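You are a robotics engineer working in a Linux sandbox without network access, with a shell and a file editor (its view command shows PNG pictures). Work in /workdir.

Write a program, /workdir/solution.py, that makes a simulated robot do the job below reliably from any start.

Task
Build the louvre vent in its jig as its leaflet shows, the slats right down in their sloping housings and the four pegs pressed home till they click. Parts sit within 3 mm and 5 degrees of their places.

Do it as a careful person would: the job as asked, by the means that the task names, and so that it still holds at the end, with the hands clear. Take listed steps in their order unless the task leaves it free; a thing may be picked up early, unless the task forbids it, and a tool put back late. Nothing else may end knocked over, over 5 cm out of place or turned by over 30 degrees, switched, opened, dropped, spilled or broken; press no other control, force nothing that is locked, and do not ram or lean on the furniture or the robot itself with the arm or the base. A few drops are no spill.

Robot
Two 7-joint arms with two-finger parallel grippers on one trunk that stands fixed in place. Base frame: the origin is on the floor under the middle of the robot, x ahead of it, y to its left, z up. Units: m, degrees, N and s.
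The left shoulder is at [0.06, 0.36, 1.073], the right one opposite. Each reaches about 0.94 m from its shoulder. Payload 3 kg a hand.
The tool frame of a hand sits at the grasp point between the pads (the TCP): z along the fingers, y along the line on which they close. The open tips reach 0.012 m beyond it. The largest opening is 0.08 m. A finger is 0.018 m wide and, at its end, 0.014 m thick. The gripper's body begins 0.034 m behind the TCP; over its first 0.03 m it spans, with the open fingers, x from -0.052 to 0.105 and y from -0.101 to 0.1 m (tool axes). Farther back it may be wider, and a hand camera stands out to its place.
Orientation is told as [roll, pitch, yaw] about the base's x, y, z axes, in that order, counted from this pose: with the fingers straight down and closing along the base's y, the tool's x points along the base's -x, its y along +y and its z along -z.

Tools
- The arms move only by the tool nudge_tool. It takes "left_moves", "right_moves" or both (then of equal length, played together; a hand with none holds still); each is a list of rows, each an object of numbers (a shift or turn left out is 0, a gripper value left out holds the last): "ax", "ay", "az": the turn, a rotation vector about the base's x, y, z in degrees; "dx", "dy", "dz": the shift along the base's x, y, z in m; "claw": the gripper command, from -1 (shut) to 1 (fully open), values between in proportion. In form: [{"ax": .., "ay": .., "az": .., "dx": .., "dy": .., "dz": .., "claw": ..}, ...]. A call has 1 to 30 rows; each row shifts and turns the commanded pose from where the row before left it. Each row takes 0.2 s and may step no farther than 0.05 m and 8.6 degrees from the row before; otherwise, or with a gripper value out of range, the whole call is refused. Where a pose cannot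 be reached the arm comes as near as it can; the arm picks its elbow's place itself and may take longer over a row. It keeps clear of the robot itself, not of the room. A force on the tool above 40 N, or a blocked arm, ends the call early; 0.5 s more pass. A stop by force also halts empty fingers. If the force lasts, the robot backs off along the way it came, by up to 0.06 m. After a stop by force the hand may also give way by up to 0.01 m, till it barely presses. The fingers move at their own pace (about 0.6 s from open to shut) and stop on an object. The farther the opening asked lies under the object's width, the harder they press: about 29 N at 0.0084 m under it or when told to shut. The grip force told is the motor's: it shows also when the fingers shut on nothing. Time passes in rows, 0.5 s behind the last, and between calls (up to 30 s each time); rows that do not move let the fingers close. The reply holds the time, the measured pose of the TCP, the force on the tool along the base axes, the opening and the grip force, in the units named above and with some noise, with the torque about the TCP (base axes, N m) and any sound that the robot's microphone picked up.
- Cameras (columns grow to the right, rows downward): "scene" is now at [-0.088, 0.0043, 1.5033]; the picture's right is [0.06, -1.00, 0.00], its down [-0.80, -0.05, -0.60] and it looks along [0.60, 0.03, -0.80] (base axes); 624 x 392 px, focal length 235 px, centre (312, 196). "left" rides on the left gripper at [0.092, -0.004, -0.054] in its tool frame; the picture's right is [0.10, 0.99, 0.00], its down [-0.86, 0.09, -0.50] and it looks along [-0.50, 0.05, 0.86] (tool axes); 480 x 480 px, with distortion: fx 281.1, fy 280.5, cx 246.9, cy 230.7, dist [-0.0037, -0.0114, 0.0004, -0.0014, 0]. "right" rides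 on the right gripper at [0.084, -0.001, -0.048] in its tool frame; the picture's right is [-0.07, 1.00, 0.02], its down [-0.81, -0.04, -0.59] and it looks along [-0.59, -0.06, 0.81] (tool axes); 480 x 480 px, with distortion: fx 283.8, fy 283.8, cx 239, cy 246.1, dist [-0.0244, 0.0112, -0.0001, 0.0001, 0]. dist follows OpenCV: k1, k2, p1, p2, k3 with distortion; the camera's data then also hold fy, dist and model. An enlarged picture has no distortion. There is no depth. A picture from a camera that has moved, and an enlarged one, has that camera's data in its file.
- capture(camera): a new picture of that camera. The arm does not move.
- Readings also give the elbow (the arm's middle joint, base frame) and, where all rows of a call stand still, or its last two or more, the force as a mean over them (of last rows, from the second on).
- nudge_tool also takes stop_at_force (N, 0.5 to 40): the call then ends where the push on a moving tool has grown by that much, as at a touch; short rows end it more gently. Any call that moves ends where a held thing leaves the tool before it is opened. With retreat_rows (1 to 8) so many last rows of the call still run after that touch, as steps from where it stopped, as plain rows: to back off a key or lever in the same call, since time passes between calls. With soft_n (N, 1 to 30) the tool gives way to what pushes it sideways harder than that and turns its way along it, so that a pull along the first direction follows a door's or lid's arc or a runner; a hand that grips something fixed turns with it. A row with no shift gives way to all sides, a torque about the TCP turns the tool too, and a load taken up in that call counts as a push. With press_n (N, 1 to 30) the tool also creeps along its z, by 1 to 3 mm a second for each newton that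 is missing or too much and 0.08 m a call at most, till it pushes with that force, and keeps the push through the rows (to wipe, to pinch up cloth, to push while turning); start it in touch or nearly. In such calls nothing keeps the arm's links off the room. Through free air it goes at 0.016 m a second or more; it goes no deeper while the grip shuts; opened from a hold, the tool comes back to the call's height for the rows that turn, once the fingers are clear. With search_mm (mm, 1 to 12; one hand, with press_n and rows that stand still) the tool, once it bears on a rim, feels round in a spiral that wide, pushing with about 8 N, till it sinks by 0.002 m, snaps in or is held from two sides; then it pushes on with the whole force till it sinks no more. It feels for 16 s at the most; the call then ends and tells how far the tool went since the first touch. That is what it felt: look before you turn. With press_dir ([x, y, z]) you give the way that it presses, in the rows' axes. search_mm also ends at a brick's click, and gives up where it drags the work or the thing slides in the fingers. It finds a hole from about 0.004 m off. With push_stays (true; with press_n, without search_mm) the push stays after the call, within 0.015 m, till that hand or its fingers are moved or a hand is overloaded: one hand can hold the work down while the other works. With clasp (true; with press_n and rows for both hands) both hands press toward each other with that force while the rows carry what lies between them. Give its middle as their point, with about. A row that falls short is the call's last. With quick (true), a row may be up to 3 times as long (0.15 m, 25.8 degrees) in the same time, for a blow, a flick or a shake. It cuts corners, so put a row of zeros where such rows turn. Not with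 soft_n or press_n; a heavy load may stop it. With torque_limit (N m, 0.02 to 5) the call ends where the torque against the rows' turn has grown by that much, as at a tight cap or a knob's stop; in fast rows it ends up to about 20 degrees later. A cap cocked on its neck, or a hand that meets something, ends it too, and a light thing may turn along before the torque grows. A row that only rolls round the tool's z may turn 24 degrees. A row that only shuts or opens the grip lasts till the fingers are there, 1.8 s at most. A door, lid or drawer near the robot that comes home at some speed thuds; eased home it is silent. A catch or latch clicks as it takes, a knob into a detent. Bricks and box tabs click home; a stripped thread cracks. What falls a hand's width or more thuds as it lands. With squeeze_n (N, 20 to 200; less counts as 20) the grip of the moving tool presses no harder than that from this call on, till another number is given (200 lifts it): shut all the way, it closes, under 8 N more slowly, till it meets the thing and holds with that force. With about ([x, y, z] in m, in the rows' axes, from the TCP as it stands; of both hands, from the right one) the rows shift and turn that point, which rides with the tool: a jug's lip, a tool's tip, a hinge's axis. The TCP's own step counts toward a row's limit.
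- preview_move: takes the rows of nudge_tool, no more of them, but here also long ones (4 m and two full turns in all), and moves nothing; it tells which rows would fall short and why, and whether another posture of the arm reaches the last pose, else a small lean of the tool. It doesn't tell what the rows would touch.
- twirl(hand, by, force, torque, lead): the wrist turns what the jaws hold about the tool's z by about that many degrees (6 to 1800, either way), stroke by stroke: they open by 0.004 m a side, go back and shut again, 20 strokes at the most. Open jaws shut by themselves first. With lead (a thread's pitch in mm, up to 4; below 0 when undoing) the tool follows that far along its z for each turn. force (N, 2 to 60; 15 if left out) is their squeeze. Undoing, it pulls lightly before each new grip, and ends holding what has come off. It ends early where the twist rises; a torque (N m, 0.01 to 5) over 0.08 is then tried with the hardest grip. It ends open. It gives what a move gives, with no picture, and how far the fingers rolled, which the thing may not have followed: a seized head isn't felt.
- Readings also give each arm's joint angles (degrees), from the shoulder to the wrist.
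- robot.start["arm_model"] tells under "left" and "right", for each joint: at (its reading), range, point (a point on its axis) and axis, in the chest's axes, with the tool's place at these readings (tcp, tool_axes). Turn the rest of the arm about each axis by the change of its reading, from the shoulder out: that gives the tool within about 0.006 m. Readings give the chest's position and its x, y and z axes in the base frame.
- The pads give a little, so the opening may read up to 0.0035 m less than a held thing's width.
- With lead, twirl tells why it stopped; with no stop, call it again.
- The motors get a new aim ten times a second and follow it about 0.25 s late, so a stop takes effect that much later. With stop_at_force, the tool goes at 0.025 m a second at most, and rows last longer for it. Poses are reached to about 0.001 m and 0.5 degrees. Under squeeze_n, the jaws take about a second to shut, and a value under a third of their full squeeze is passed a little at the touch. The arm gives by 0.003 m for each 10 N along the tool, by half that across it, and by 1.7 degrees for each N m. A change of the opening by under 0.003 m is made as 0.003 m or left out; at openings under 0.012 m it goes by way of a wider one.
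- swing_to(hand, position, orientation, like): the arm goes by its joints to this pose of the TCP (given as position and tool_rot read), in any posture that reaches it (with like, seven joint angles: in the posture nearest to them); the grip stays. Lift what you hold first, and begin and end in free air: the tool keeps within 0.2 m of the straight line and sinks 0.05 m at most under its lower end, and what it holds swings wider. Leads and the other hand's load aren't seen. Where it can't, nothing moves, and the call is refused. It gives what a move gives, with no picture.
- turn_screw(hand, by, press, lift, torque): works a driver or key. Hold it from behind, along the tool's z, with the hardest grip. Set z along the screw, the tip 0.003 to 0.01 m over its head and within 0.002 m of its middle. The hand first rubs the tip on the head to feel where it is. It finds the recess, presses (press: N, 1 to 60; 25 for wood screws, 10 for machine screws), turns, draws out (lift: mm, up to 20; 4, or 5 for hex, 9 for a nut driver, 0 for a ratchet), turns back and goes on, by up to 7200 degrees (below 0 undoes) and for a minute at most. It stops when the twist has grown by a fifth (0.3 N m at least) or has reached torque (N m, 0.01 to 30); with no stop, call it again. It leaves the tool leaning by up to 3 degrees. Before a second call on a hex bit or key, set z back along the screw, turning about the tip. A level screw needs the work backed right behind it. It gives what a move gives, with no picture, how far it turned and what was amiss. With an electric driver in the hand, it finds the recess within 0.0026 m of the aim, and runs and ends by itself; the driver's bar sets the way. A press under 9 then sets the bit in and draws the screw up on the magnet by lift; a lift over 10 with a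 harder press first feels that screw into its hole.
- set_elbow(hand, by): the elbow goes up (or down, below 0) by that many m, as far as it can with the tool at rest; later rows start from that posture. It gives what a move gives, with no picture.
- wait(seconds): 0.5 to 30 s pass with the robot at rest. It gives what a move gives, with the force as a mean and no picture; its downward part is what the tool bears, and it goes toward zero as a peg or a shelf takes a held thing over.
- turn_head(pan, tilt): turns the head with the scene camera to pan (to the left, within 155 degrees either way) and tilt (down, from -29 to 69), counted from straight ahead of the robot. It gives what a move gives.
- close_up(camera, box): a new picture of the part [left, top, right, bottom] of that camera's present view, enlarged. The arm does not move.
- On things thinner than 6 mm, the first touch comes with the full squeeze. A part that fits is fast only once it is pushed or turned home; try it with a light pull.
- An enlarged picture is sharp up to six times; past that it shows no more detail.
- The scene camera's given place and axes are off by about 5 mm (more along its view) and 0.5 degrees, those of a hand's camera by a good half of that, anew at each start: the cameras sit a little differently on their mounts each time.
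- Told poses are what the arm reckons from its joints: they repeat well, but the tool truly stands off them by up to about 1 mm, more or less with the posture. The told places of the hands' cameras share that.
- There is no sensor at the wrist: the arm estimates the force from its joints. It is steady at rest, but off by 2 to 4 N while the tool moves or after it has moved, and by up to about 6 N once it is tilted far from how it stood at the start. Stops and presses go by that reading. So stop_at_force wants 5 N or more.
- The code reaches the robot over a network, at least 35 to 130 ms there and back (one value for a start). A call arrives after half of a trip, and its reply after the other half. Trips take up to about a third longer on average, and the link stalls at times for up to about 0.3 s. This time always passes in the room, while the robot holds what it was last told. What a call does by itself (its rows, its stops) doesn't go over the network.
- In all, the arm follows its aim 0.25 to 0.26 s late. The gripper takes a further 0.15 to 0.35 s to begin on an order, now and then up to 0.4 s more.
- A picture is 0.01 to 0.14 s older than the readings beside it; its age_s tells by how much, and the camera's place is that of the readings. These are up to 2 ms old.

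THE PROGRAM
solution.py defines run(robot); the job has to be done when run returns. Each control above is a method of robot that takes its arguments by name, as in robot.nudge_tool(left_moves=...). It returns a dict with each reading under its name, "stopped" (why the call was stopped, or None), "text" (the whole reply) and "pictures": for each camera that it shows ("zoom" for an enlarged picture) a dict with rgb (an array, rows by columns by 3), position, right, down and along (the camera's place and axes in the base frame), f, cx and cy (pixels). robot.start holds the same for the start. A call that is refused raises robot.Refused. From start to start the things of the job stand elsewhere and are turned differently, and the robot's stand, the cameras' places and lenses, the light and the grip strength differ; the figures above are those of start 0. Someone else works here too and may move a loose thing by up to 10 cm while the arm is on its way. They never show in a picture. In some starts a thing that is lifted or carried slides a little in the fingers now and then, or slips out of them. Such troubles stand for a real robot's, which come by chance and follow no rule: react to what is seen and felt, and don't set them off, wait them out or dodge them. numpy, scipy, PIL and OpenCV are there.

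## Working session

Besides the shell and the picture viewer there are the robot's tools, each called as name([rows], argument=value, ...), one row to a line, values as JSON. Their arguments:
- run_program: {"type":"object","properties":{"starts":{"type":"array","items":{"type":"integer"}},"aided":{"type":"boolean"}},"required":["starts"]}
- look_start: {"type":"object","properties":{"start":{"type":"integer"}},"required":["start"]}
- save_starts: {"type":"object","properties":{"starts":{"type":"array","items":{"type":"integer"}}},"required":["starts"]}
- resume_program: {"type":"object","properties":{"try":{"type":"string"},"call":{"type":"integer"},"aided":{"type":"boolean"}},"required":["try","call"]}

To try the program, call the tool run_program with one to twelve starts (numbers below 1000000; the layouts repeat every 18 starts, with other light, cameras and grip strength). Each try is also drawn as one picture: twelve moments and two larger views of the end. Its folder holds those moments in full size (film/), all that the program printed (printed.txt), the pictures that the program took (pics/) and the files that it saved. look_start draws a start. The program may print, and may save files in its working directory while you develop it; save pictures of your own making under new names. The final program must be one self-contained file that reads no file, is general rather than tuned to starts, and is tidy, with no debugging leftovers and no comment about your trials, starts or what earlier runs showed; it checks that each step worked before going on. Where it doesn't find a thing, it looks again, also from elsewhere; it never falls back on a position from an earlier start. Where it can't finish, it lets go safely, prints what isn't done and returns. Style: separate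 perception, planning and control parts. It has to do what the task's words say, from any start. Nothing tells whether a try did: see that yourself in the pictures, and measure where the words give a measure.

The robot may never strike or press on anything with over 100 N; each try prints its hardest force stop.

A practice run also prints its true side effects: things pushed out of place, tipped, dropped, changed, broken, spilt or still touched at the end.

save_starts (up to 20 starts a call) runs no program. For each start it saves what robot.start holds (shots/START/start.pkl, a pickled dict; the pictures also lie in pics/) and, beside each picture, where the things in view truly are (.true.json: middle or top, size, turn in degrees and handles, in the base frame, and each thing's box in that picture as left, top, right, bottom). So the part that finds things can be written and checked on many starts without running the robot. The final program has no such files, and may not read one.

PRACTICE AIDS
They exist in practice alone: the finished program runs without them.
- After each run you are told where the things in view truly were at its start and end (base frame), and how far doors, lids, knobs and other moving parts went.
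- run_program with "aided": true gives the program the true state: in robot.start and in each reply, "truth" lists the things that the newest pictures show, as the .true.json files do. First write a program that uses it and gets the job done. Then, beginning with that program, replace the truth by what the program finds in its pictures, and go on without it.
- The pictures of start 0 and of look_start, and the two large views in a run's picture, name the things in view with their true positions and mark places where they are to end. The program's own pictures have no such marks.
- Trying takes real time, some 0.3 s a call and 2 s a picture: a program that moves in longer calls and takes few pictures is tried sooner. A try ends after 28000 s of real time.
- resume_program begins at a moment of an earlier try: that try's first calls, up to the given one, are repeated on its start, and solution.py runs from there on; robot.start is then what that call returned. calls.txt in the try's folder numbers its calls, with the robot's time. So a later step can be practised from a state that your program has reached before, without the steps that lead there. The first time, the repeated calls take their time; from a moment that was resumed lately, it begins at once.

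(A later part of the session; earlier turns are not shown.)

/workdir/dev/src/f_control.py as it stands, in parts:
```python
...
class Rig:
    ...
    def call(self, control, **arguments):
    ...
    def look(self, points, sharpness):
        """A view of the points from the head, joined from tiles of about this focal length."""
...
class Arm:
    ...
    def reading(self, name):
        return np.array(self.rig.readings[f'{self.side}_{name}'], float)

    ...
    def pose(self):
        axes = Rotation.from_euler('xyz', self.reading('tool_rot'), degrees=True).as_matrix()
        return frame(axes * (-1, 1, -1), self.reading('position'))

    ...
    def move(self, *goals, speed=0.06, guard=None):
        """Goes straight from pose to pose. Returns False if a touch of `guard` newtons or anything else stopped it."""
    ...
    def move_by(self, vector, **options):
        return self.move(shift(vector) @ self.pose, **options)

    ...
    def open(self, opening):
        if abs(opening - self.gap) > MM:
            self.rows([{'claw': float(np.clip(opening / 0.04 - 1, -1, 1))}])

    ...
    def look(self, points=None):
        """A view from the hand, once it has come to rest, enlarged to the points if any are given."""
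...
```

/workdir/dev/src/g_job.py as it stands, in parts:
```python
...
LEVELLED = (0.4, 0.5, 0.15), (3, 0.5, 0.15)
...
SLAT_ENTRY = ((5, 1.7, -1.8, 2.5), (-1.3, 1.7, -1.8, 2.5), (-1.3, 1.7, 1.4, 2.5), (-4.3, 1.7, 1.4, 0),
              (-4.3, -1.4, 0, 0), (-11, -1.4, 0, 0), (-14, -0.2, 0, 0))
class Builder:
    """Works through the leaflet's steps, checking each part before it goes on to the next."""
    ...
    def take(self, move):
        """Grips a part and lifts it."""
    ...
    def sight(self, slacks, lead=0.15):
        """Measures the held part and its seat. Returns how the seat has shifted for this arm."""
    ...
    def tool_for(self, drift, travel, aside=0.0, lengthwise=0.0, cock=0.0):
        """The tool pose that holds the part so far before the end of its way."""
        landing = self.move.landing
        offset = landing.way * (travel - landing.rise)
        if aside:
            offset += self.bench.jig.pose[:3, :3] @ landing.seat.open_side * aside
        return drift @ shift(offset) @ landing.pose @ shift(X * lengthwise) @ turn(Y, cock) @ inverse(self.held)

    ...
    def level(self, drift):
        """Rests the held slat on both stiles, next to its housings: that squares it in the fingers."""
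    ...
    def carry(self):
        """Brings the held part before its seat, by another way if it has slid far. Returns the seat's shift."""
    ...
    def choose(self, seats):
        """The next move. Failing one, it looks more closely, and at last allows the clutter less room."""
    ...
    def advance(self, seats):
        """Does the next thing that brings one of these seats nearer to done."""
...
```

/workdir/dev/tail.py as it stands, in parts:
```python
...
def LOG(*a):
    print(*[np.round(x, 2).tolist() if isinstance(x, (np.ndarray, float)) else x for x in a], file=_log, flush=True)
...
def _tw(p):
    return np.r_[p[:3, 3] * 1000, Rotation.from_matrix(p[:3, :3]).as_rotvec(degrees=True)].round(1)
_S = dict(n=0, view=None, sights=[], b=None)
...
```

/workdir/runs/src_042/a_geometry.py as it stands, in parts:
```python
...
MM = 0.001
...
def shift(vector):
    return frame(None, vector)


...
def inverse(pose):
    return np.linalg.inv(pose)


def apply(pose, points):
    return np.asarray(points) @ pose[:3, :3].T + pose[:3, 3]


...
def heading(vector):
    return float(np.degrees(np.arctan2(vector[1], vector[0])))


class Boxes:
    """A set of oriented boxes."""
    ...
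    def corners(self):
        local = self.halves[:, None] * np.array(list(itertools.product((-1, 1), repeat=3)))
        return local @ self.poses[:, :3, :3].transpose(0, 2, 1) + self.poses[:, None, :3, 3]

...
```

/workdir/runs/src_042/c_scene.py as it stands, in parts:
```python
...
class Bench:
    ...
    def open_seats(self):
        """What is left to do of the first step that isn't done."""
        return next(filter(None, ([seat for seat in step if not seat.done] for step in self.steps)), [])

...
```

run_program(starts=[5,12,14,15,16,17,6,13], aided=true)

```text
start 5: the program ran to its end; ended at 1168 s after 693 calls; force stops 0; side effects: none; picture: runs/044_start5/film.png
truly, at the start (base frame, m): left stile middle [0.393, 0.102, 0.746], turned 9.0 degrees; lapped rail middle [0.504, -0.048, 0.746], turned 21.0 degrees; right stile middle [0.323, 0.043, 0.746], turned -165.0 degrees; lapped rail middle [0.669, -0.044, 0.747], turned -52.0 degrees; cedar slat middle [0.778, 0.117, 0.75], turned 7.0 degrees; cedar slat middle [0.773, 0.161, 0.75], turned 7.0 degrees; cedar slat middle [0.767, 0.204, 0.75], turned 7.0 degrees; cedar slat middle [0.761, 0.247, 0.75], turned 7.0 degrees; oak peg middle [0.756, -0.029, 0.732], turned 160.0 degrees; oak peg middle [0.835, -0.009, 0.732], turned 166.0 degrees; oak peg middle [0.849, 0.029, 0.732], turned 4.0 degrees; oak peg middle [0.882, 0.14, 0.732], turned -98.0 degrees; louvre vent leaflet middle [0.541, 0.344, 0.861], turned 8.0 degrees; manifold leaflet middle [0.503, 0.562, 0.861], turned -173.0 degrees
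truly, at the end (base frame, m): left stile middle [0.491, 0.116, 0.759], turned 7.0 degrees; lapped rail middle [0.549, 0.214, 0.759], turned 8.0 degrees; right stile middle [0.63, 0.134, 0.759], turned 8.0 degrees; lapped rail middle [0.573, 0.035, 0.759], turned 7.0 degrees; cedar slat middle [0.554, 0.174, 0.761], turned 8.0 degrees; cedar slat middle [0.559, 0.141, 0.761], turned 8.0 degrees; cedar slat middle [0.563, 0.108, 0.761], turned -172.0 degrees; cedar slat middle [0.567, 0.075, 0.761], turned 8.0 degrees; oak peg middle [0.618, 0.223, 0.768], turned -71.0 degrees; oak peg middle [0.503, 0.026, 0.768], turned 56.0 degrees; oak peg middle [0.642, 0.045, 0.768], turned -108.0 degrees; louvre vent leaflet middle [0.541, 0.344, 0.861], turned 8.0 degrees
Setback: the front left peg still stands 13.5 mm proud.
The louvre vent is built.

start 12: the program ran to its end; ended at 1290 s after 751 calls; force stops 0; side effects: none; picture: runs/044_start12/film.png
truly, at the start (base frame, m): left stile middle [0.494, 0.265, 0.739], turned -176.0 degrees; lapped rail middle [0.363, 0.169, 0.739], turned -79.0 degrees; right stile middle [0.417, 0.238, 0.739], turned 16.0 degrees; lapped rail middle [0.599, 0.1, 0.739], turned 22.0 degrees; cedar slat middle [0.825, 0.226, 0.738], turned 0.0 degrees; cedar slat middle [0.821, 0.291, 0.743], turned 4.0 degrees; cedar slat middle [0.825, 0.336, 0.743], turned 3.0 degrees; cedar slat middle [0.823, 0.381, 0.743], turned 3.0 degrees; oak peg middle [0.882, 0.087, 0.724], turned -34.0 degrees; oak peg middle [0.736, 0.098, 0.724], turned 150.0 degrees; oak peg middle [0.862, 0.151, 0.724], turned -81.0 degrees; oak peg middle [0.896, 0.183, 0.746], turned 3.0 degrees; louvre vent leaflet middle [0.613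, 0.494, 0.854], turned 4.0 degrees; manifold leaflet middle [0.588, 0.713, 0.854], turned -177.0 degrees
truly, at the end (base frame, m): left stile middle [0.542, 0.268, 0.752], turned 3.0 degrees; lapped rail middle [0.619, 0.18, 0.752], turned 4.0 degrees; right stile middle [0.685, 0.277, 0.752], turned 4.0 degrees; lapped rail middle [0.608, 0.364, 0.752], turned 4.0 degrees; cedar slat middle [0.614, 0.255, 0.754], turned 4.0 degrees; cedar slat middle [0.61, 0.323, 0.754], turned 4.0 degrees; cedar slat middle [0.612, 0.289, 0.754], turned 4.0 degrees; cedar slat middle [0.617, 0.221, 0.754], turned 4.0 degrees; oak peg middle [0.691, 0.185, 0.761], turned 52.0 degrees; oak peg middle [0.537, 0.36, 0.761], turned -105.0 degrees; oak peg middle [0.548, 0.176, 0.761], turned 150.0 degrees; oak peg middle [0.679, 0.369, 0.761], turned 152.0 degrees
Setback: the left stile does not go in.
Setback: there is no way to bring a part to the front right peg.
Setback: there is no way to bring a part to the front left peg.
The louvre vent is built.

start 14: the program ran to its end; ended at 933 s after 604 calls; force stops 1, the hardest at 40 N; side effects: none; picture: runs/044_start14/film.png
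truly, at the start (base frame, m): left stile middle [0.318, 0.177, 0.731], turned 12.0 degrees; lapped rail middle [0.476, -0.06, 0.731], turned -23.0 degrees; right stile middle [0.467, 0.102, 0.731], turned 172.0 degrees; lapped rail middle [0.702, -0.007, 0.731], turned -95.0 degrees; cedar slat middle [0.801, 0.084, 0.734], turned -6.0 degrees; cedar slat middle [0.803, 0.127, 0.734], turned -4.0 degrees; cedar slat middle [0.81, 0.152, 0.734], turned -3.0 degrees; cedar slat middle [0.807, 0.196, 0.734], turned -3.0 degrees; oak peg middle [0.622, -0.044, 0.716], turned -11.0 degrees; oak peg middle [0.792, -0.043, 0.716], turned 167.0 degrees; oak peg middle [0.747, -0.064, 0.716], turned 167.0 degrees; oak peg middle [0.855, -0.038, 0.716], turned -161.0 degrees; louvre vent leaflet middle [0.623, 0.327, 0.838], turned -4.0 degrees; brass bathroom bolt middle [0.935, -0.035, 0.732], turned -3.0 degrees; manifold leaflet middle [0.617, 0.554, 0.838], turned 177.0 degrees; silver tubular latch middle [1.025, -0.044, 0.733], turned -3.0 degrees
truly, at the end (base frame, m): left stile middle [0.524, 0.117, 0.743], turned -3.0 degrees; lapped rail middle [0.598, 0.203, 0.743], turned -3.0 degrees; right stile middle [0.663, 0.109, 0.743], turned -3.0 degrees; lapped rail middle [0.589, 0.024, 0.743], turned -3.0 degrees; cedar slat middle [0.596, 0.163, 0.745], turned -3.0 degrees; cedar slat middle [0.593, 0.096, 0.745], turned -3.0 degrees; cedar slat middle [0.594, 0.13, 0.745], turned -3.0 degrees; cedar slat middle [0.591, 0.063, 0.745], turned -3.0 degrees; oak peg middle [0.658, 0.02, 0.752], turned -42.0 degrees; oak peg middle [0.528, 0.206, 0.752], turned -144.0 degrees; oak peg middle [0.667, 0.199, 0.752], turned -81.0 degrees; oak peg middle [0.52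, 0.028, 0.752], turned 115.0 degrees
The louvre vent is built.

start 15: the program ran to its end; ended at 1139 s after 688 calls; force stops 0; side effects: none; picture: runs/044_start15/film.png
truly, at the start (base frame, m): left stile middle [0.388, -0.006, 0.738], turned -178.0 degrees; lapped rail middle [0.434, -0.057, 0.738], turned 87.0 degrees; right stile middle [0.275, 0.057, 0.738], turned 8.0 degrees; lapped rail middle [0.56, -0.088, 0.738], turned 21.0 degrees; cedar slat middle [0.772, 0.086, 0.741], turned 6.0 degrees; cedar slat middle [0.767, 0.131, 0.741], turned 6.0 degrees; cedar slat middle [0.763, 0.175, 0.741], turned 6.0 degrees; cedar slat middle [0.759, 0.22, 0.741], turned 6.0 degrees; oak peg middle [0.594, -0.026, 0.723], turned 175.0 degrees; oak peg middle [0.676, -0.021, 0.723], turned -97.0 degrees; oak peg middle [0.763, -0.051, 0.723], turned -149.0 degrees; oak peg middle [0.849, -0.059, 0.723], turned 28.0 degrees; louvre vent leaflet middle [0.537, 0.319, 0.852], turned 6.0 degrees; manifold leaflet middle [0.523, 0.549, 0.852], turned -176.0 degrees; brass bathroom bolt middle [0.915, 0.008, 0.739], turned 6.0 degrees
truly, at the end (base frame, m): left stile middle [0.483, 0.096, 0.75], turned 6.0 degrees; lapped rail middle [0.546, 0.195, 0.75], turned -175.0 degrees; right stile middle [0.625, 0.11, 0.75], turned 5.0 degrees; lapped rail middle [0.563, 0.011, 0.75], turned 6.0 degrees; cedar slat middle [0.549, 0.154, 0.753], turned 6.0 degrees; cedar slat middle [0.552, 0.12, 0.753], turned 6.0 degrees; cedar slat middle [0.555, 0.086, 0.753], turned 6.0 degrees; cedar slat middle [0.559, 0.052, 0.753], turned -174.0 degrees; oak peg middle [0.492, 0.004, 0.76], turned -72.0 degrees; oak peg middle [0.474,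 0.188, 0.76], turned 1.0 degrees; oak peg middle [0.617, 0.202, 0.76], turned -17.0 degrees; oak peg middle [0.634, 0.018, 0.76], turned -106.0 degrees
Setback: the right stile did not come up freely.
Setback: the slat did not come up freely.
The louvre vent is built.

start 16: the program ran to its end; ended at 943 s after 608 calls; force stops 0; side effects: none; picture: runs/044_start16/film.png
truly, at the start (base frame, m): left stile middle [0.445, 0.162, 0.748], turned -170.0 degrees; lapped rail middle [0.37, -0.001, 0.748], turned 19.0 degrees; right stile middle [0.336, 0.152, 0.748], turned 171.0 degrees; lapped rail middle [0.617, 0.036, 0.748], turned 3.0 degrees; cedar slat middle [0.78, 0.216, 0.751], turned 9.0 degrees; cedar slat middle [0.773, 0.261, 0.751], turned 9.0 degrees; cedar slat middle [0.766, 0.306, 0.751], turned 9.0 degrees; cedar slat middle [0.759, 0.35, 0.751], turned 9.0 degrees; oak peg middle [0.78, 0.118, 0.733], turned 92.0 degrees; oak peg middle [0.701, 0.182, 0.733], turned -17.0 degrees; oak peg middle [0.811, 0.153, 0.755], turned 9.0 degrees; oak peg middle [0.763, 0.049, 0.733], turned -96.0 degrees; louvre vent leaflet middle [0.528, 0.437, 0.859], turned 9.0 degrees; manifold leaflet middle [0.491, 0.658, 0.859], turned -172.0 degrees; brass thumbturn middle [0.896, 0.34, 0.747], turned -42.0 degrees
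truly, at the end (base frame, m): left stile middle [0.49, 0.21, 0.76], turned 9.0 degrees; lapped rail middle [0.576, 0.128, 0.76], turned 9.0 degrees; right stile middle [0.634, 0.232, 0.76], turned 9.0 degrees; lapped rail middle [0.548, 0.314, 0.76], turned 9.0 degrees; cedar slat middle [0.559, 0.238, 0.763], turned 9.0 degrees; cedar slat middle [0.554, 0.273, 0.763], turned 9.0 degrees; cedar slat middle [0.564, 0.204, 0.763], turned 9.0 degrees; cedar slat middle [0.57, 0.169, 0.763], turned 9.0 degrees; oak peg middle [0.504, 0.118, 0.77], turned -40.0 degrees; oak peg middle [0.475, 0.303, 0.77], turned -85.0 degrees; louvre vent leaflet middle [0.528, 0.437, 0.859], turned 9.0 degrees
The louvre vent is built.

start 17: the program ran to its end; ended at 1117 s after 778 calls; force stops 0; side effects: none; picture: runs/044_start17/film.png
truly, at the start (base frame, m): left stile middle [0.434, 0.165, 0.75], turned -26.0 degrees; lapped rail middle [0.493, -0.004, 0.75], turned 180.0 degrees; right stile middle [0.331, 0.156, 0.75], turned -7.0 degrees; lapped rail middle [0.472, 0.123, 0.75], turned 65.0 degrees; cedar slat middle [0.802, 0.066, 0.753], turned -10.0 degrees; cedar slat middle [0.811, 0.124, 0.753], turned -9.0 degrees; cedar slat middle [0.816, 0.15, 0.753], turned -10.0 degrees; cedar slat middle [0.824, 0.191, 0.753], turned -10.0 degrees; oak peg middle [0.713, -0.055, 0.736], turned -66.0 degrees; oak peg middle [0.796, 0.039, 0.736], turned -102.0 degrees; oak peg middle [0.74, -0.02, 0.736], turned -69.0 degrees; oak peg middle [0.823, -0.102, 0.736], turned -128.0 degrees; louvre vent leaflet middle [0.634, 0.352, 0.865], turned -10.0 degrees; brass bathroom bolt middle [0.899, -0.057, 0.753], turned -24.0 degrees; manifold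 leaflet middle [0.669, 0.573, 0.865], turned 170.0 degrees
truly, at the end (base frame, m): left stile middle [0.529, 0.148, 0.762], turned -10.0 degrees; lapped rail middle [0.612, 0.224, 0.762], turned 170.0 degrees; right stile middle [0.663, 0.125, 0.762], turned -10.0 degrees; lapped rail middle [0.58, 0.05, 0.762], turned -10.0 degrees; cedar slat middle [0.604, 0.185, 0.764], turned -10.0 degrees; cedar slat middle [0.599, 0.152, 0.764], turned -10.0 degrees; cedar slat middle [0.594, 0.12, 0.764], turned 170.0 degrees; cedar slat middle [0.588, 0.088, 0.764], turned 170.0 degrees; oak peg middle [0.679, 0.212, 0.77], turned -52.0 degrees; oak peg middle [0.545, 0.235, 0.77], turned -172.0 degrees; oak peg middle [0.513, 0.062, 0.77], turned -51.0 degrees; oak peg middle [0.648, 0.039, 0.77], turned -84.0 degrees; louvre vent leaflet middle [0.635, 0.358, 0.865], turned -10.0 degrees
Setback: the back right peg still stands 2.9 mm proud.
Setback: the back right peg still stands 2.7 mm proud.
Setback: the back right peg still stands 1.6 mm proud.
Setback: the back right peg still stands 2.5 mm proud.
Setback: the back right peg still stands 2.5 mm proud.
Setback: the back right peg still stands 2.1 mm proud.
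The louvre vent is built.

start 6: the program ran to its end; ended at 1481 s after 866 calls; force stops 1, the hardest at 40 N; side effects: none; picture: runs/044_start6/film.png
truly, at the start (base frame, m): left stile middle [0.413, 0.106, 0.736], turned -26.0 degrees; lapped rail middle [0.4, -0.08, 0.736], turned 11.0 degrees; right stile middle [0.308, 0.181, 0.736], turned 0.0 degrees; lapped rail middle [0.622, -0.091, 0.736], turned 4.0 degrees; cedar slat middle [0.793, 0.052, 0.739], turned -4.0 degrees; cedar slat middle [0.801, 0.112, 0.739], turned -6.0 degrees; cedar slat middle [0.799, 0.139, 0.739], turned -4.0 degrees; cedar slat middle [0.801, 0.183, 0.739], turned -4.0 degrees; oak peg middle [0.741, 0.021, 0.721], turned 163.0 degrees; oak peg middle [0.786, -0.064, 0.721], turned 79.0 degrees; oak peg middle [0.819, -0.107, 0.721], turned 32.0 degrees; oak peg middle [0.856, -0.056, 0.721], turned -148.0 degrees; louvre vent leaflet middle [0.595, 0.32, 0.849], turned -4.0 degrees; manifold leaflet middle [0.609, 0.542, 0.849], turned 176.0 degrees
truly, at the end (base frame, m): left stile middle [0.51, 0.107, 0.748], turned -4.0 degrees; lapped rail middle [0.575, 0.012, 0.748], turned -4.0 degrees; right stile middle [0.651, 0.097, 0.748], turned -4.0 degrees; lapped rail middle [0.587, 0.192, 0.748], turned -4.0 degrees; cedar slat middle [0.585, 0.152, 0.751], turned -4.0 degrees; cedar slat middle [0.583, 0.118, 0.751], turned -4.0 degrees; cedar slat middle [0.58, 0.085, 0.751], turned -4.0 degrees; cedar slat middle [0.577, 0.051, 0.751], turned 176.0 degrees; oak peg middle [0.504, 0.016, 0.757], turned -22.0 degrees; oak peg middle [0.517, 0.197, 0.757], turned -152.0 degrees; oak peg middle [0.657, 0.188, 0.757], turned -61.0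 degrees; oak peg middle [0.645, 0.007, 0.757], turned -8.0 degrees
Setback: the hand did not come away from the slat 4.
Setback: the slat did not come up freely.
Setback: the slat 1 still stands 3.7 mm proud.
Setback: the rail did not come up freely.
Setback: the peg did not come up freely.
Setback: the peg is not where it was seen.
The louvre vent is built.

start 13: the program ran to its end; ended at 667 s after 445 calls; force stops 0; side effects: none; picture: runs/044_start13/film.png
truly, at the start (base frame, m): left stile middle [0.394, 0.278, 0.736], turned -11.0 degrees; lapped rail middle [0.462, 0.01, 0.736], turned -29.0 degrees; right stile middle [0.46, 0.165, 0.736], turned -32.0 degrees; lapped rail middle [0.644, -0.031, 0.736], turned -9.0 degrees; cedar slat middle [0.827, 0.1, 0.74], turned -7.0 degrees; cedar slat middle [0.827, 0.131, 0.74], turned -7.0 degrees; cedar slat middle [0.837, 0.19, 0.74], turned -7.0 degrees; cedar slat middle [0.846, 0.218, 0.74], turned -6.0 degrees; oak peg middle [0.645, 0.006, 0.721], turned -11.0 degrees; oak peg middle [0.703, 0.01, 0.721], turned -96.0 degrees; oak peg middle [0.847, -0.033, 0.721], turned 14.0 degrees; oak peg middle [0.8, -0.001, 0.721], turned 14.0 degrees; louvre vent leaflet middle [0.643, 0.381, 0.841], turned -7.0 degrees; manifold leaflet middle [0.669, 0.602, 0.841], turned 173.0 degrees
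truly, at the end (base frame, m): left stile middle [0.54, 0.173, 0.747], turned -7.0 degrees; lapped rail middle [0.462, 0.01, 0.736], turned -29.0 degrees; right stile middle [0.691, 0.155, 0.751], turned -7.0 degrees; lapped rail middle [0.644, -0.031, 0.736], turned -9.0 degrees; cedar slat middle [0.827, 0.1, 0.74], turned -7.0 degrees; cedar slat middle [0.438, 0.175, 0.734], turned -142.0 degrees; cedar slat middle [0.837, 0.19, 0.74], turned -7.0 degrees; cedar slat middle [0.846, 0.218, 0.74], turned -6.0 degrees; oak peg middle [0.645, 0.006, 0.721], turned -11.0 degrees; oak peg middle [0.703, 0.01, 0.721], turned -96.0 degrees; oak peg middle [0.847, -0.033, 0.721], turned 14.0 degrees; oak peg middle [0.8, -0.001, 0.721], turned 14.0 degrees
Setback: the slat can't be made out in the fingers.
Setback: the slat can't be made out in the fingers.
Setback: the slat did not come to rest on the stiles.
Setback: the slat did not come to rest on the stiles.
Setback: the slat did not come to rest on the stiles.
Setback: the slat did not come to rest on the stiles.
Setback: the slat did not come to rest on the stiles.
Setback: the slat did not come to rest on the stiles.
Setback: the slat did not come to rest on the stiles.
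Stopped: the slat 4 could not be fitted.
Not done: slat 4, slat 3, slat 2, slat 1, back rail, front rail, back right peg, back left peg, front right peg, front left peg.
```

```bash
cd /workdir/dev && W=190 ./L 13 | grep -v "F changed" | head -48; ./T 044_start13 stile 0 250
```

```text
/workdir/runs/044_start13
calibrate 6 [617.3 162.4 715.1 0 0 -6.7] 1.06 mount [1.8 -0.1 -3.1 0.2 0 0.2] 0.84
calibrate 6 [617 163.2 714.8 0 0 -6.6] 1.05 mount [0.2 1.6 0.4 0.1 -0.1 -0.1] 0.82
calibrate 1 [617.3 162.4 715.1 0 0 -6.7] 1.06 mount [-3.7 2.5 -2.1 0 -0.2 0.6] 0.86
#49 take_in 24s missing {}
#49 PLAN 0s left right stile [-0.16 -0.02] -> right stile cost 0.46 grip [0 0 13] w23 s0 tilts [0 0] rise 0
 #58 take 0.96 [-0.2 -0.3 -0.1 0 0.1 0.1] gap 23.2
 #61 sight [92 93 93] [93] drift [0.1 -0.4 0] at [-0.6 0.2 50.5 -0.1 0.2 0] F [1 0 -1]
 #65 sight [90 90 90] [92] drift [0.2 -0.1 0.1] at [1.6 -0.3 14.6 -0.1 0.3 -0.1] F [0 0 0]
 #69 sight [91 92] [91] drift [0.3 -0.3 0] at [-0.3 -0.1 0.1 0 -0.1 0] F [0 -1 0]
 #76 inspect right stile [88 92] out 0.11 [-0.4 -0.3 0 0 0 -0.1]
 #84 inspect right stile [85 93] out 0.15 [-0.4 -0.3 0.1 0 -0.1 -0.1]
right stile felt 0.2 seen 0.1
#84 PLAN 0s right left stile [-0.23 0.09] -> left stile cost 0.61 grip [0 0 13] w23 s0 tilts [0 0] rise 0
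 #95 take 0.91 [-1.1 0.3 0.3 -0.1 0.2 0.1] gap 23.2
 #100 sight [94 96 96] [93] drift [-0.7 0.9 -0.6] at [0.7 -1.5 49.8 -0.3 -0.1 -0.3] F [0 0 1]
 #104 sight [88 95 95] [92] drift [-0.4 0.9 -0.5] at [-1.2 -0.5 14.6 0.1 0.2 0.2] F [1 0 0]
 #108 sight [94 95] [91] drift [-0.5 0.9 -0.6] at [-0.2 0 0.6 0 0.3 0.1] F [-2 1 2]
 #115 inspect left stile [84 89] out 0.3 [0 0.3 0.2 0 0.2 0.1]
 #123 inspect left stile [82 91] out 0.2 [0 0.5 0.1 0 0.3 0.1]
left stile felt 0 seen 0.2
#123 PLAN 1s left slat [0.21 -0.01] -> slat 4 cost 1.5 grip [1 0 22] w8 s0 tilts [12 41] rise 3
 #133 take 0.73 [-0.7 0 -0.1 0 0.2 0] gap 7.6
 #137 sight [80 82 83] [90] drift [-0.3 0.2 0.2] at [-0.7 -0.3 67.8 -0.1 -0.2 -0.3] F [-1 -1 4]
 #141 level slid [0.1 -0.1 1 0.1 0.3 -0.1] gap 7.6
 #144 sight [80 80] [88] drift [-0.3 0.5 -0.3] at [-0.2 -1.3 48.4 -0.1 -0.3 0] F [-2 -1 2]
 #148 sight [63 57] [78] drift [-0.5 0.7 -0.2] at [-0.8 -0.1 32 0 -0.4 -0.3] F [0 -3 8]
 #156 level slid [-2.9 -0.1 -4.3 0.1 0.1 -0.4] gap 7.6
#159 SETBACK the slat can't be made out in the fingers
#175 take_in 0s missing {}
#175 PLAN 2s left slat [-0.23 0] -> slat 4 cost 1 grip [12 0 17] w8 s0 tilts [1 40] rise 3
 #185 take 0.92 [-0.9 -0.3 0.4 0 0 -0.2] gap 8
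 #189 sight [91 91 91] [36] drift [-2.2 0.7 -0.1] at [1.9 0 68.2 -0.1 -0.5 0.2] F [-2 0 2]
 #193 level slid [-0.1 0 -3.8 0 0.3 0] gap 8
#196 SETBACK the slat can't be made out in the fingers
#213 take_in 0s missing {}
#213 PLAN 2s left slat [-0.18 0.03] -> slat 4 cost 0.85 grip [0 0 17] w8 s0 tilts [1 40] rise 3
 #223 take 0.93 [-0.4 -0.2 0.3 0 -0.2 -0.2] gap 8
 #227 sight [92 93 93] [37] drift [-0.9 0.4 -0.1] at [1.6 -0.8 67.7 0.1 -0.1 0.3] F [-2 0 2]
#230 SETBACK the slat did not come to rest on the stiles
#247 take_in 0s missing {}
#247 PLAN 2s left slat [-0.22 -0.07] -> slat 4 cost 0.82 grip [0 0 17] w8 s0 tilts [1 40] rise 3
 #257 take 0.92 [-0.6 0.2 0.1 0 -0.1 0.1] gap 8
 #261 sight [90 90 90] [38] drift [-1.1 0.5 0.1] at [1 -0.6 68.4 0.1 -0.1 0] F [-3 0 2]
#264 SETBACK the slat did not come to rest on the stiles
#281 take_in 1s missing {}
#281 PLAN 3s left slat [-0.2 -0.09] -> slat 4 cost 0.79 grip [0 0 17] w8 s0 tilts [1 40] rise 3
 #291 take 0.93 [-1 0.3 0.2 0 0 0.2] gap 8
#1 stile -156 -15 20 y-25 t0 & stile -235 88 20 y-4 t0; #58 stile -157 -16 90 y-25 t0; #59 stile 73 1 83 y0 t0; #60 stile 72 1 83 y0 t0; #62 stile 74 1 57 y0 t0; #63 stile 75 0 47 y0 t0; #66 stile 74 1 46 y0 t0; #67 stile 73 1 33 y0 t0; #95 stile -234 87 90 y-4 t0; #96 stile -235 86 139 y-4 t0; #97 stile -72 1 133 y0 t0; #98 stile -71 0 82 y0 t0; #101 stile -73 0 57 y0 t0; #102 stile -73 0 47 y0 t0; #105 stile -74 1 45 y0 t1; #106 stile -72 1 33 y0 t0; #146 stile -73 0 33 y0 t3; #149 stile -75 0 35 y0 t11; #152 stile -76 0 30 y0 t67 & stile 73 1 35 y0 t15; #155 stile -77 1 31 y0 t67; #192 stile -77 1 31 y0 t66; #230 stile 76 1 35 y0 t21; #231 stile -78 1 31 y0 t66
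```

```bash
cd /workdir/dev && W=190 ./L 13 | sed -n '/#141/,/#159/p'; ./T 044_start13 slat 136 160; grep -E "^ *(14[5-9]|15[0-3])\b" ../runs/044_start13/calls.txt | cut -c1-220; ls ../runs/044_start13/v1[345]*; echo "r='044_start13';sheet([V(r,n) for n in (144,148,151,159)],4)" | ./R
```

```text
 #141 level slid [0.1 -0.1 1 0.1 0.3 -0.1] gap 7.6
 #144 sight [80 80] [88] drift [-0.3 0.5 -0.3] at [-0.2 -1.3 48.4 -0.1 -0.3 0] F [-2 -1 2]
 #148 sight [63 57] [78] drift [-0.5 0.7 -0.2] at [-0.8 -0.1 32 0 -0.4 -0.3] F [0 -3 8]
   #149 nudge_tool row 10 (left hand): F changed by as much as was asked; the  []
 #156 level slid [-2.9 -0.1 -4.3 0.1 0.1 -0.4] gap 7.6
#159 SETBACK the slat can't be made out in the fingers
#138 slat -1 14 83 y0 t41; #139 slat 0 11 81 y0 t41; #140 slat 0 19 71 y0 t41; #141 slat 0 15 76 y0 t41; #142 slat 0 20 77 y0 t41; #145 slat 1 21 77 y-1 t41; #146 slat -1 30 64 y3 t41; #147 slat -1 30 64 y3 t40; #149 slat -5 45 47 y13 t45; #152 slat -4 15 82 y2 t40; #153 slat 3 15 83 y-10 t43; #154 slat 3 12 81 y-10 t43; #155 slat 4 24 67 y-9 t42; #156 slat 3 19 72 y-9 t42; #157 slat 2 25 71 y-9 t42; #160 slat 2 2 98 y-9 t42
145 222.4 s nudge_tool
146 226.8 s nudge_tool
147 228.0 s wait
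148 228.2 s close_up
149 230.8 s nudge_tool
150 232.1 s wait
151 232.2 s close_up
152 234.7 s nudge_tool
153 236.5 s nudge_tool
../runs/044_start13/v137.jpg
../runs/044_start13/v144.jpg
../runs/044_start13/v148.jpg
../runs/044_start13/v151.jpg
../runs/044_start13/v159.jpg
```

View /workdir/pics/a.png

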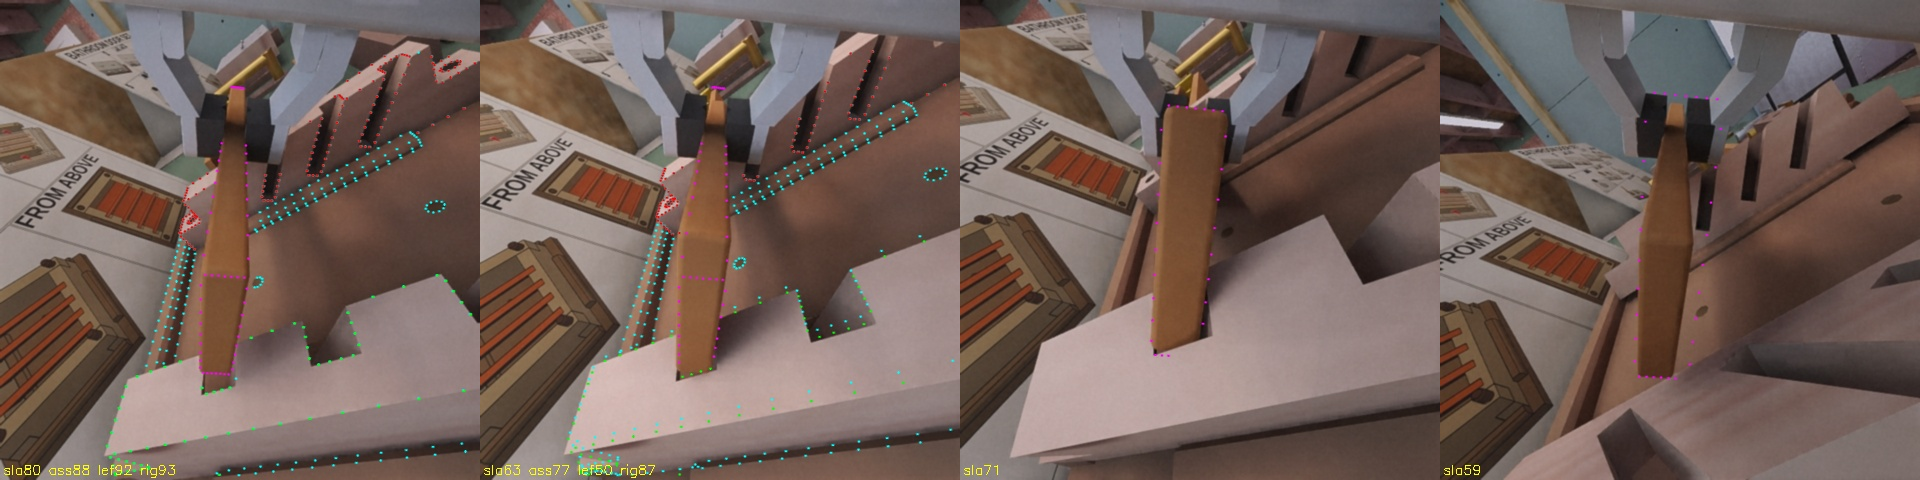

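```bash
cd /workdir/dev && cat > ST <<'E'
#!/usr/bin/env python3
# ST glob : slat entries
import glob,re,sys,ast,numpy as np
for d in sorted(glob.glob('/workdir/runs/'+sys.argv[1])):
    L=[l for l in open(d+'/log.txt') if 'nudge_tool' not in l and 'POST' not in l];o=[]
    for i,l in enumerate(L):
        if ' level ' in l and 'sight' in L[i+1] and 'sight' in L[i+2]:
            a,b=[[ast.literal_eval(x) for x in re.findall(r'\[[^\]]*\]',L[i+k])] for k in (1,2)]
            F=(np.array(b[-1])-a[-1])@[0,-.64,.77];nx=L[i+3].split()
            o.append('%s %d>%d/%d a%d F%.0f y%.1f %s'%(l.split()[0],a[0][0],*b[0],(b[1] or [0])[0]-(a[1] or [0])[0],F,b[-2][1],nx[nx.index('out')+1] if 'out' in nx else nx[1].upper()))
    print(d[-7:],' | '.join(o))
E
chmod +x ST; ./ST '0[34][8904]_start*' | grep '#'
```

```text
start14 #139 84>90/90 a-18 F1 y-0.3 0.58 | #183 73>79/79 a-10 F-1 y-0.1 0.42 | #225 89>89/90 a-5 F0 y-0.0 1.42 | #286 80>80/81 a-3 F3 y-0.3 0.6
start14 #200 89>88/89 a2 F1 y-0.1 0.52
start14 #240 70>59/74 a-10 F5 y0.8 LEVEL | #252 57>84/87 a12 F3 y0.1 2.71 | #343 67>65/73 a-4 F6 y0.4 SETBACK | #392 75>71/72 a1 F2 y-0.0 0.79 | #477 61>88/88 a-7 F0 y-0.7 SWING
start12 #213 81>77/69 a-13 F1 y-0.2 1.74 | #254 78>77/78 a5 F1 y-0.2 1.54 | #295 59>78/79 a-5 F1 y-0.2 1.81 | #354 52>63/71 a-3 F5 y-0.5 LEVEL | #366 66>61/53 a-1 F2 y-0.4 1.82
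start13 #141 80>63/57 a-10 F6 y-0.1 LEVEL
start14 #148 85>88/88 a-9 F-1 y-0.2 0.97 | #191 75>77/80 a-12 F0 y0.0 0.45 | #233 77>78/82 a-3 F-1 y0.0 1.07 | #294 81>75/82 a-4 F-0 y-0.6 1.02
start15 #167 88>88/87 a0 F1 y0.2 0.49 | #212 89>90/90 a-3 F2 y0.2 0.39 | #281 88>85/86 a-5 F2 y0.3 0.55 | #341 84>83/84 a-4 F2 y0.6 0.62
start16 #136 87>87/87 a-7 F0 y0.3 2.42 | #179 88>61/83 a-10 F5 y0.5 LEVEL | #191 87>88/89 a2 F1 y0.2 2.17 | #233 84>85/88 a-4 F2 y0.3 1.44 | #291 86>88/89 a5 F-1 y0.2 1.61
start17 #193 79>85/86 a0 F1 y-0.5 1.96 | #235 88>84/87 a-6 F0 y0.4 0.51 | #279 82>82/85 a-3 F0 y0.0 2.42 | #320 79>73/74 a0 F-0 y0.1 0.56
_start5 #146 90>87/88 a-3 F-1 y0.3 1.46 | #189 88>87/88 a1 F1 y0.6 0.61 | #233 86>86/86 a-2 F3 y0.2 3.78 | #278 65>84/84 a-2 F-1 y-0.4 3.34
_start6 #140 92>91/92 a-6 F1 y0.1 0.75 | #199 88>90/90 a-8 F0 y0.2 0.68 | #241 86>81/83 a-7 F1 y0.4 0.78 | #322 90>64/90 a-15 F4 y0.2 LEVEL | #334 91>90/90 a6 F1 y0.1 1.26
```

```bash
cd /workdir/dev && cat > /tmp/t.py <<'E'
class Done(Exception): pass
def enter(self, drift, dodge):
    landing, seat, arm = self.move.landing, self.move.landing.seat, self.move.arm
    E=list(SLAT_ENTRY[:5])+[(-6,-1.4,0,0),(-7.5,-1.4,0,0),(-9,-1.4,0,0)]+list(SLAT_ENTRY[5:])
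    for out, aside, lengthwise, cock in E:
        travel = seat.depth + out * MM
        goal=self.tool_for(drift, travel, aside * MM, lengthwise * MM, cock)
        arm.move(goal, speed=0.008, guard=12)
        home=self.bench.jig.pose@seat.pose; e=min((1,-1),key=lambda s:np.linalg.norm(apply(home,X*s*.07)-(arm.pose@arm.camera)[:3,3]))
        v=arm.look(Boxes(home@shift(np.array((e*68,0,20))*seat.shape.unit),(.008,.012,.008)).corners())
        cv2.imwrite('e%03d.jpg'%_S['n'],np.clip(v.image,0,255).astype(np.uint8)[::-1,::-1,::-1])
        LOG('RES',_S['n'],out,aside,lengthwise,cock,'err',_tw(inverse(goal@self.held)@arm.pose@self.held),'F',arm.reading('wrist_force')@home[:3,:3],'T',arm.reading('ft_torque')@home[:3,:3])
    raise Done()
Builder.enter=enter
def test(b):
    try: b.advance(b.bench.open_seats())
    except Done: pass
E
./RS 044_start13 123 /tmp/t.py
```

```text
2564 ../solution.py
call 123
```

resume_program(try="044_start13", call=123, aided=true)

```text
start 13: the program ran to its end; ended at 245 s after 51 calls; force stops 0; side effects: louvre slat1 is still touched; picture: runs/045_start13/film.png
truly, at the start (base frame, m): left stile middle [0.394, 0.278, 0.736], turned -11.0 degrees; lapped rail middle [0.462, 0.01, 0.736], turned -29.0 degrees; right stile middle [0.46, 0.165, 0.736], turned -32.0 degrees; lapped rail middle [0.644, -0.031, 0.736], turned -9.0 degrees; cedar slat middle [0.827, 0.1, 0.74], turned -7.0 degrees; cedar slat middle [0.827, 0.131, 0.74], turned -7.0 degrees; cedar slat middle [0.837, 0.19, 0.74], turned -7.0 degrees; cedar slat middle [0.846, 0.218, 0.74], turned -6.0 degrees; oak peg middle [0.645, 0.006, 0.721], turned -11.0 degrees; oak peg middle [0.703, 0.01, 0.721], turned -96.0 degrees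; oak peg middle [0.847, -0.033, 0.721], turned 14.0 degrees; oak peg middle [0.8, -0.001, 0.721], turned 14.0 degrees; louvre vent leaflet middle [0.643, 0.381, 0.841], turned -7.0 degrees; manifold leaflet middle [0.669, 0.602, 0.841], turned 173.0 degrees
truly, at the end (base frame, m): left stile middle [0.545, 0.172, 0.749], turned -7.0 degrees; lapped rail middle [0.462, 0.01, 0.736], turned -29.0 degrees; right stile middle [0.69, 0.155, 0.749], turned -7.0 degrees; lapped rail middle [0.644, -0.031, 0.736], turned -9.0 degrees; cedar slat middle [0.827, 0.1, 0.74], turned -7.0 degrees; cedar slat middle [0.621, 0.195, 0.777], turned -6.0 degrees; cedar slat middle [0.837, 0.19, 0.74], turned -7.0 degrees; cedar slat middle [0.846, 0.218, 0.74], turned -6.0 degrees; oak peg middle [0.645, 0.006, 0.721], turned -11.0 degrees; oak peg middle [0.703, 0.01, 0.721], turned -96.0 degrees; oak peg middle [0.847, -0.033, 0.721], turned 14.0 degrees; oak peg middle [0.8, -0.001, 0.721], turned 14.0 degrees; louvre vent leaflet middle [0.643, 0.381, 0.841], turned -7.0 degrees; brass thumbturn middle [0.982, 0.203, 0.735], turned 6.0 degrees; brass bathroom bolt middle [0.95, -0.006, 0.737], turned -7.0 degrees; brass lever middle [1.049, 0.149, 0.746], turned -7.0 degrees
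left 10
```

```bash
cd /workdir/dev && W=200 ./L 13; ./T 045_start13 stile 130 200; ./T 045_start13 slat 140 200; echo "sheet([cv2.imread(f) for f in sorted(glob.glob('/workdir/runs/045_start13/e*.jpg'))],5,h=320)" | ./R
```

```text
/workdir/runs/045_start13
#123 PLAN 1s left slat [0.21 -0.01] -> slat 4 cost 1.5 grip [1 0 22] w8 s0 tilts [12 41] rise 3
 #133 take 0.73 [-0.8 -0.1 -0.1 0 0.2 0.1] gap 7.6
 #137 sight [80 80 83] [91] drift [-0.2 0.3 -0.1] at [0.8 0.5 67 0.4 -0.1 -0.2] F [-2 -1 2]
 #141 level slid [0 -0.1 0.6 -0.1 0.3 0] gap 7.6
 #144 sight [79 78] [84] drift [0 0.7 -0.1] at [0 -1.1 47 0 0.3 -0.1] F [-1 -1 3]
RES 147 5 1.7 -1.8 2.5 err [0 0.1 -0.2 0.2 -0.2 -0.3] F [-0.67 0.96 2.98] T [0.07 0.01 -0.06]
RES 150 -1.3 1.7 -1.8 2.5 err [0 0 0.7 -0.1 0.1 -0.1] F [-0.15 0.68 4.13] T [0.06 -0.02 -0.18]
RES 153 -1.3 1.7 1.4 2.5 err [-0.5 -0.4 -0.5 -0.2 -0.2 0.4] F [-1.32 0.83 2.17] T [0.04 -0.17 -0.18]
RES 156 -4.3 1.7 1.4 0 err [0.1 0.6 0.1 0.2 0.3 -0.1] F [-1.56 -0.26 2.96] T [0.15 -0.18 -0.13]
RES 159 -4.3 -1.4 0 0 err [0.4 -0.5 -0.6 -0.1 -0.1 0] F [-1.58 4.75 3.45] T [0.09 -0.11 -0.18]
RES 162 -6 -1.4 0 0 err [0.4 -0.4 0.9 0 0 0.1] F [-1.44 4.99 4.17] T [0.08 -0.09 -0.2]
RES 165 -7.5 -1.4 0 0 err [-0.6 -0.1 0.7 -0.1 -0.1 0] F [-1.33 6.76 5.16] T [0.04 -0.04 -0.26]
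RES 168 -9 -1.4 0 0 err [-0.2 0.1 0 0 0 0.1] F [-1.74 6.22 4.44] T [0.12 -0.09 -0.2]
RES 171 -11 -1.4 0 0 err [0.4 0.2 -0.7 0 0.3 -0.3] F [-1.83 3.87 4.32] T [0.24 -0.14 -0.04]
RES 174 -14 -0.2 0 0 err [0 0.5 -0.4 0.4 0.2 0.3] F [-1.27 2.37 3.37] T [-0.02 -0.03 -0.08]
#154 stile -72 1 33 y0 t2
#140 slat 0 20 71 y0 t40; #141 slat 0 15 76 y0 t41; #142 slat 0 21 76 y0 t40; #145 slat 2 20 77 y-1 t40; #146 slat 1 20 77 y-1 t40; #148 slat 1 24 73 y-1 t41; #149 slat 1 24 73 y-1 t40; #151 slat -1 25 72 y0 t40; #154 slat -1 26 69 y0 t40; #155 slat -1 26 70 y0 t40; #157 slat 0 25 68 y0 t40; #163 slat 0 26 66 y0 t41; #166 slat 0 27 65 y0 t41; #167 slat 0 27 64 y0 t41; #169 slat 0 29 63 y0 t41; #172 slat 0 31 61 y0 t41; #173 slat 0 32 61 y0 t41
```

View /workdir/pics/a.png

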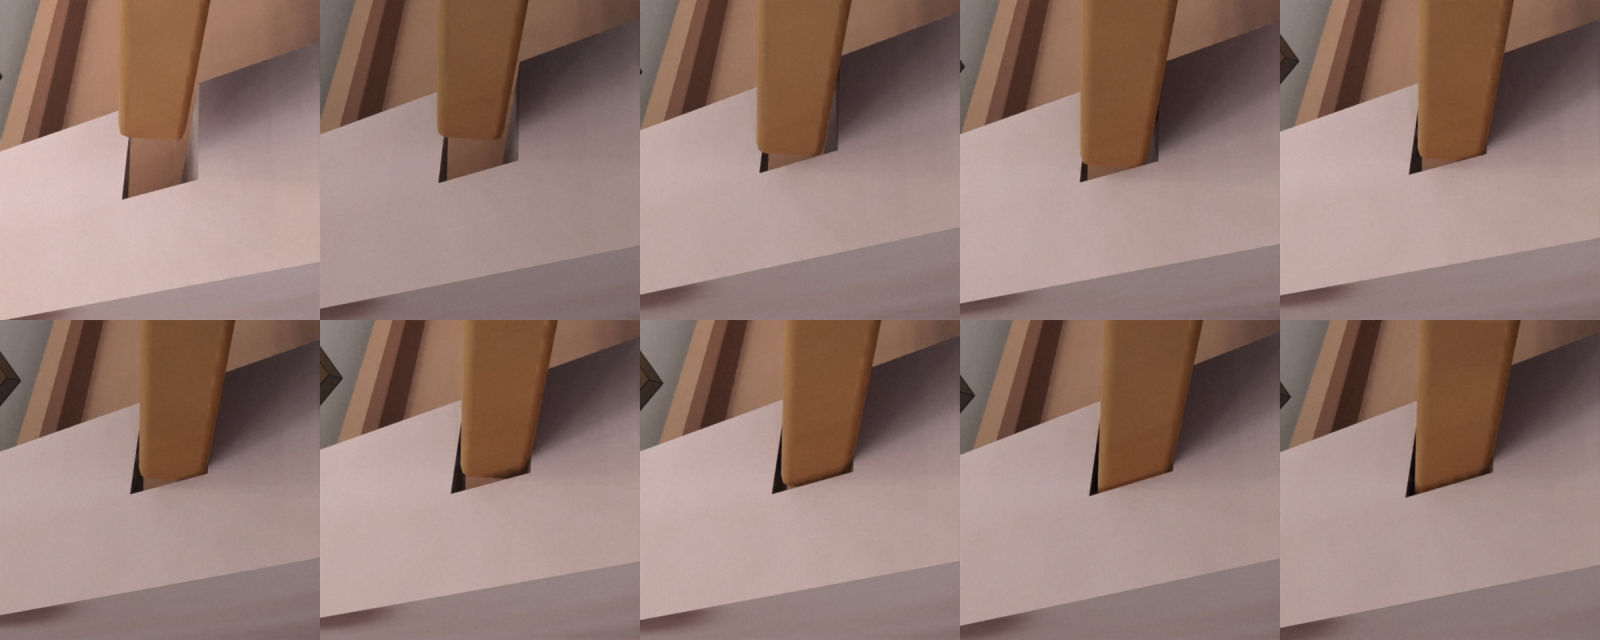

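```bash
cd /workdir/dev && cat > /tmp/t.py <<'E'
def test(b):
    m=b.choose(b.bench.open_seats());b.take(m);drift=b.carry();arm,landing,seat=m.arm,m.landing,m.landing.seat;J=inverse(b.bench.jig.pose)
    mouth=seat.depth+4*MM
    def tr():
        T=b.rig.readings['truth'];y0=heading(J[:3,0])
        return ' | '.join('%.1f %.1f %.1f y%.1f t%.1f'%(*(J@[*x['centre'],1])[:3]*1000,(x['yaw']+y0+90)%180-90,x.get('tilt',0)) for x in T if ('stile' in x['name'] or 'slat' in x['name']) and abs((J@[*x['centre'],1])[0])<.1)
    LOG('RES',[x['size'] for x in b.rig.readings['truth'] if 'slat' in x['name'] or 'stile' in x['name']][:3],b.bench.scale*1000,'slat +X is jig',(J@landing.pose)[0,0])
    for dodge in [(0,0),(.8,0),(-.8,0),(1.4,0),(-1.4,0),(0,1),(0,-1),(.8,-.7),(-.8,-.7)]*2:
        arm.move(b.tool_for(drift,mouth+10*MM,MM),guard=8);b.level(drift);arm.move(b.tool_for(drift,mouth,MM),guard=8);drift=b.sight(LEVELLED)
        F=arm.reading('wrist_force');T=arm.reading('ft_torque')
        b.enter(drift,landing.pose[:3,:2]@dodge*MM);b.rig.call('wait',seconds=.6)
        LOG('RES',dodge,(arm.reading('wrist_force')-F)@landing.pose[:3,:3],(arm.reading('ft_torque')-T)@landing.pose[:3,1],tr())
        arm.move_by(landing.way*((b.tool_for(drift,mouth+10*MM)-arm.pose)[:3,3]@landing.way),guard=15)
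E
./RS 044_start13 123 /tmp/t.py
```

```text
2560 ../solution.py
call 123
```

resume_program(try="044_start13", call=123, aided=true)

```text
start 13: the program ran to its end; ended at 325 s after 87 calls; force stops 0; side effects: louvre slat1 is still touched; picture: runs/046_start13/film.png
truly, at the start (base frame, m): left stile middle [0.394, 0.278, 0.736], turned -11.0 degrees; lapped rail middle [0.462, 0.01, 0.736], turned -29.0 degrees; right stile middle [0.46, 0.165, 0.736], turned -32.0 degrees; lapped rail middle [0.644, -0.031, 0.736], turned -9.0 degrees; cedar slat middle [0.827, 0.1, 0.74], turned -7.0 degrees; cedar slat middle [0.827, 0.131, 0.74], turned -7.0 degrees; cedar slat middle [0.837, 0.19, 0.74], turned -7.0 degrees; cedar slat middle [0.846, 0.218, 0.74], turned -6.0 degrees; oak peg middle [0.645, 0.006, 0.721], turned -11.0 degrees; oak peg middle [0.703, 0.01, 0.721], turned -96.0 degrees; oak peg middle [0.847, -0.033, 0.721], turned 14.0 degrees; oak peg middle [0.8, -0.001, 0.721], turned 14.0 degrees; louvre vent leaflet middle [0.643, 0.381, 0.841], turned -7.0 degrees; manifold leaflet middle [0.669, 0.602, 0.841], turned 173.0 degrees
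truly, at the end (base frame, m): left stile middle [0.545, 0.172, 0.749], turned -7.0 degrees; lapped rail middle [0.462, 0.01, 0.736], turned -29.0 degrees; right stile middle [0.69, 0.155, 0.749], turned -7.0 degrees; lapped rail middle [0.644, -0.031, 0.736], turned -9.0 degrees; cedar slat middle [0.827, 0.1, 0.74], turned -7.0 degrees; cedar slat middle [0.62, 0.191, 0.78], turned 3.0 degrees; cedar slat middle [0.837, 0.19, 0.74], turned -7.0 degrees; cedar slat middle [0.846, 0.218, 0.74], turned -6.0 degrees; oak peg middle [0.645, 0.006, 0.721], turned -11.0 degrees; oak peg middle [0.703, 0.01, 0.721], turned -96.0 degrees; oak peg middle [0.847, -0.033, 0.721], turned 14.0 degrees; oak peg middle [0.8, -0.001, 0.721], turned 14.0 degrees; louvre vent leaflet middle [0.643, 0.381, 0.841], turned -7.0 degrees; brass thumbturn middle [0.982, 0.203, 0.735], turned 6.0 degrees; brass bathroom bolt middle [0.95, -0.006, 0.737], turned -7.0 degrees; brass lever middle [1.049, 0.149, 0.746], turned -7.0 degrees
Stopped the slat can't be made out in the fingers
left 10
```

```bash
cd /workdir/dev && W=200 ./L 13 RES
```

```text
/workdir/runs/046_start13
RES [[0.023 0.212 0.042] [0.023 0.212 0.042] [0.146 0.008 0.039]] 1055.09 slat +X is jig -1
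RES (0 0) [0.4 0.85 0.32] -0.09 -72.9 1 33.9 y-0.3 t0 | 73.1 1.2 33.9 y-0.3 t0 | -0.2 32.8 61.9 y0.7 t41
RES (0.8 0) [-1.24 -0.93 4.18] -0.29 -73.9 0.9 33.9 y-0.3 t3 | 73.1 1.2 33.9 y-0.3 t0 | -1 31.7 64.9 y3.7 t40
RES (-0.8 0) [-1.08 -2.75 2.92] -0.13 -73.9 0.9 34.9 y-0.3 t5 | 74 1.3 33.9 y-0.3 t0 | -2 31.6 63.9 y4.7 t41
RES (1.4 0) [-1.41 -1.1 4.03] -0.18 -72.9 1 33.9 y-0.3 t1 | 74 1.3 33.9 y-0.3 t0 | -1.9 30.6 64.9 y3.7 t41
RES (-1.4 0) [-0.86 -1.5 3.83] -0.15 -75 1.8 34.9 y-0.3 t7 | 74 1.3 33.9 y-0.3 t0 | -3.5 35.4 59.9 y6.7 t42
RES (0 1) [0.89 -0.28 3.16] -0.22 -72.9 1 33.9 y-0.3 t1 | 74.2 0.3 33.9 y-0.3 t0 | -0.7 37.8 55.9 y9.7 t43
```

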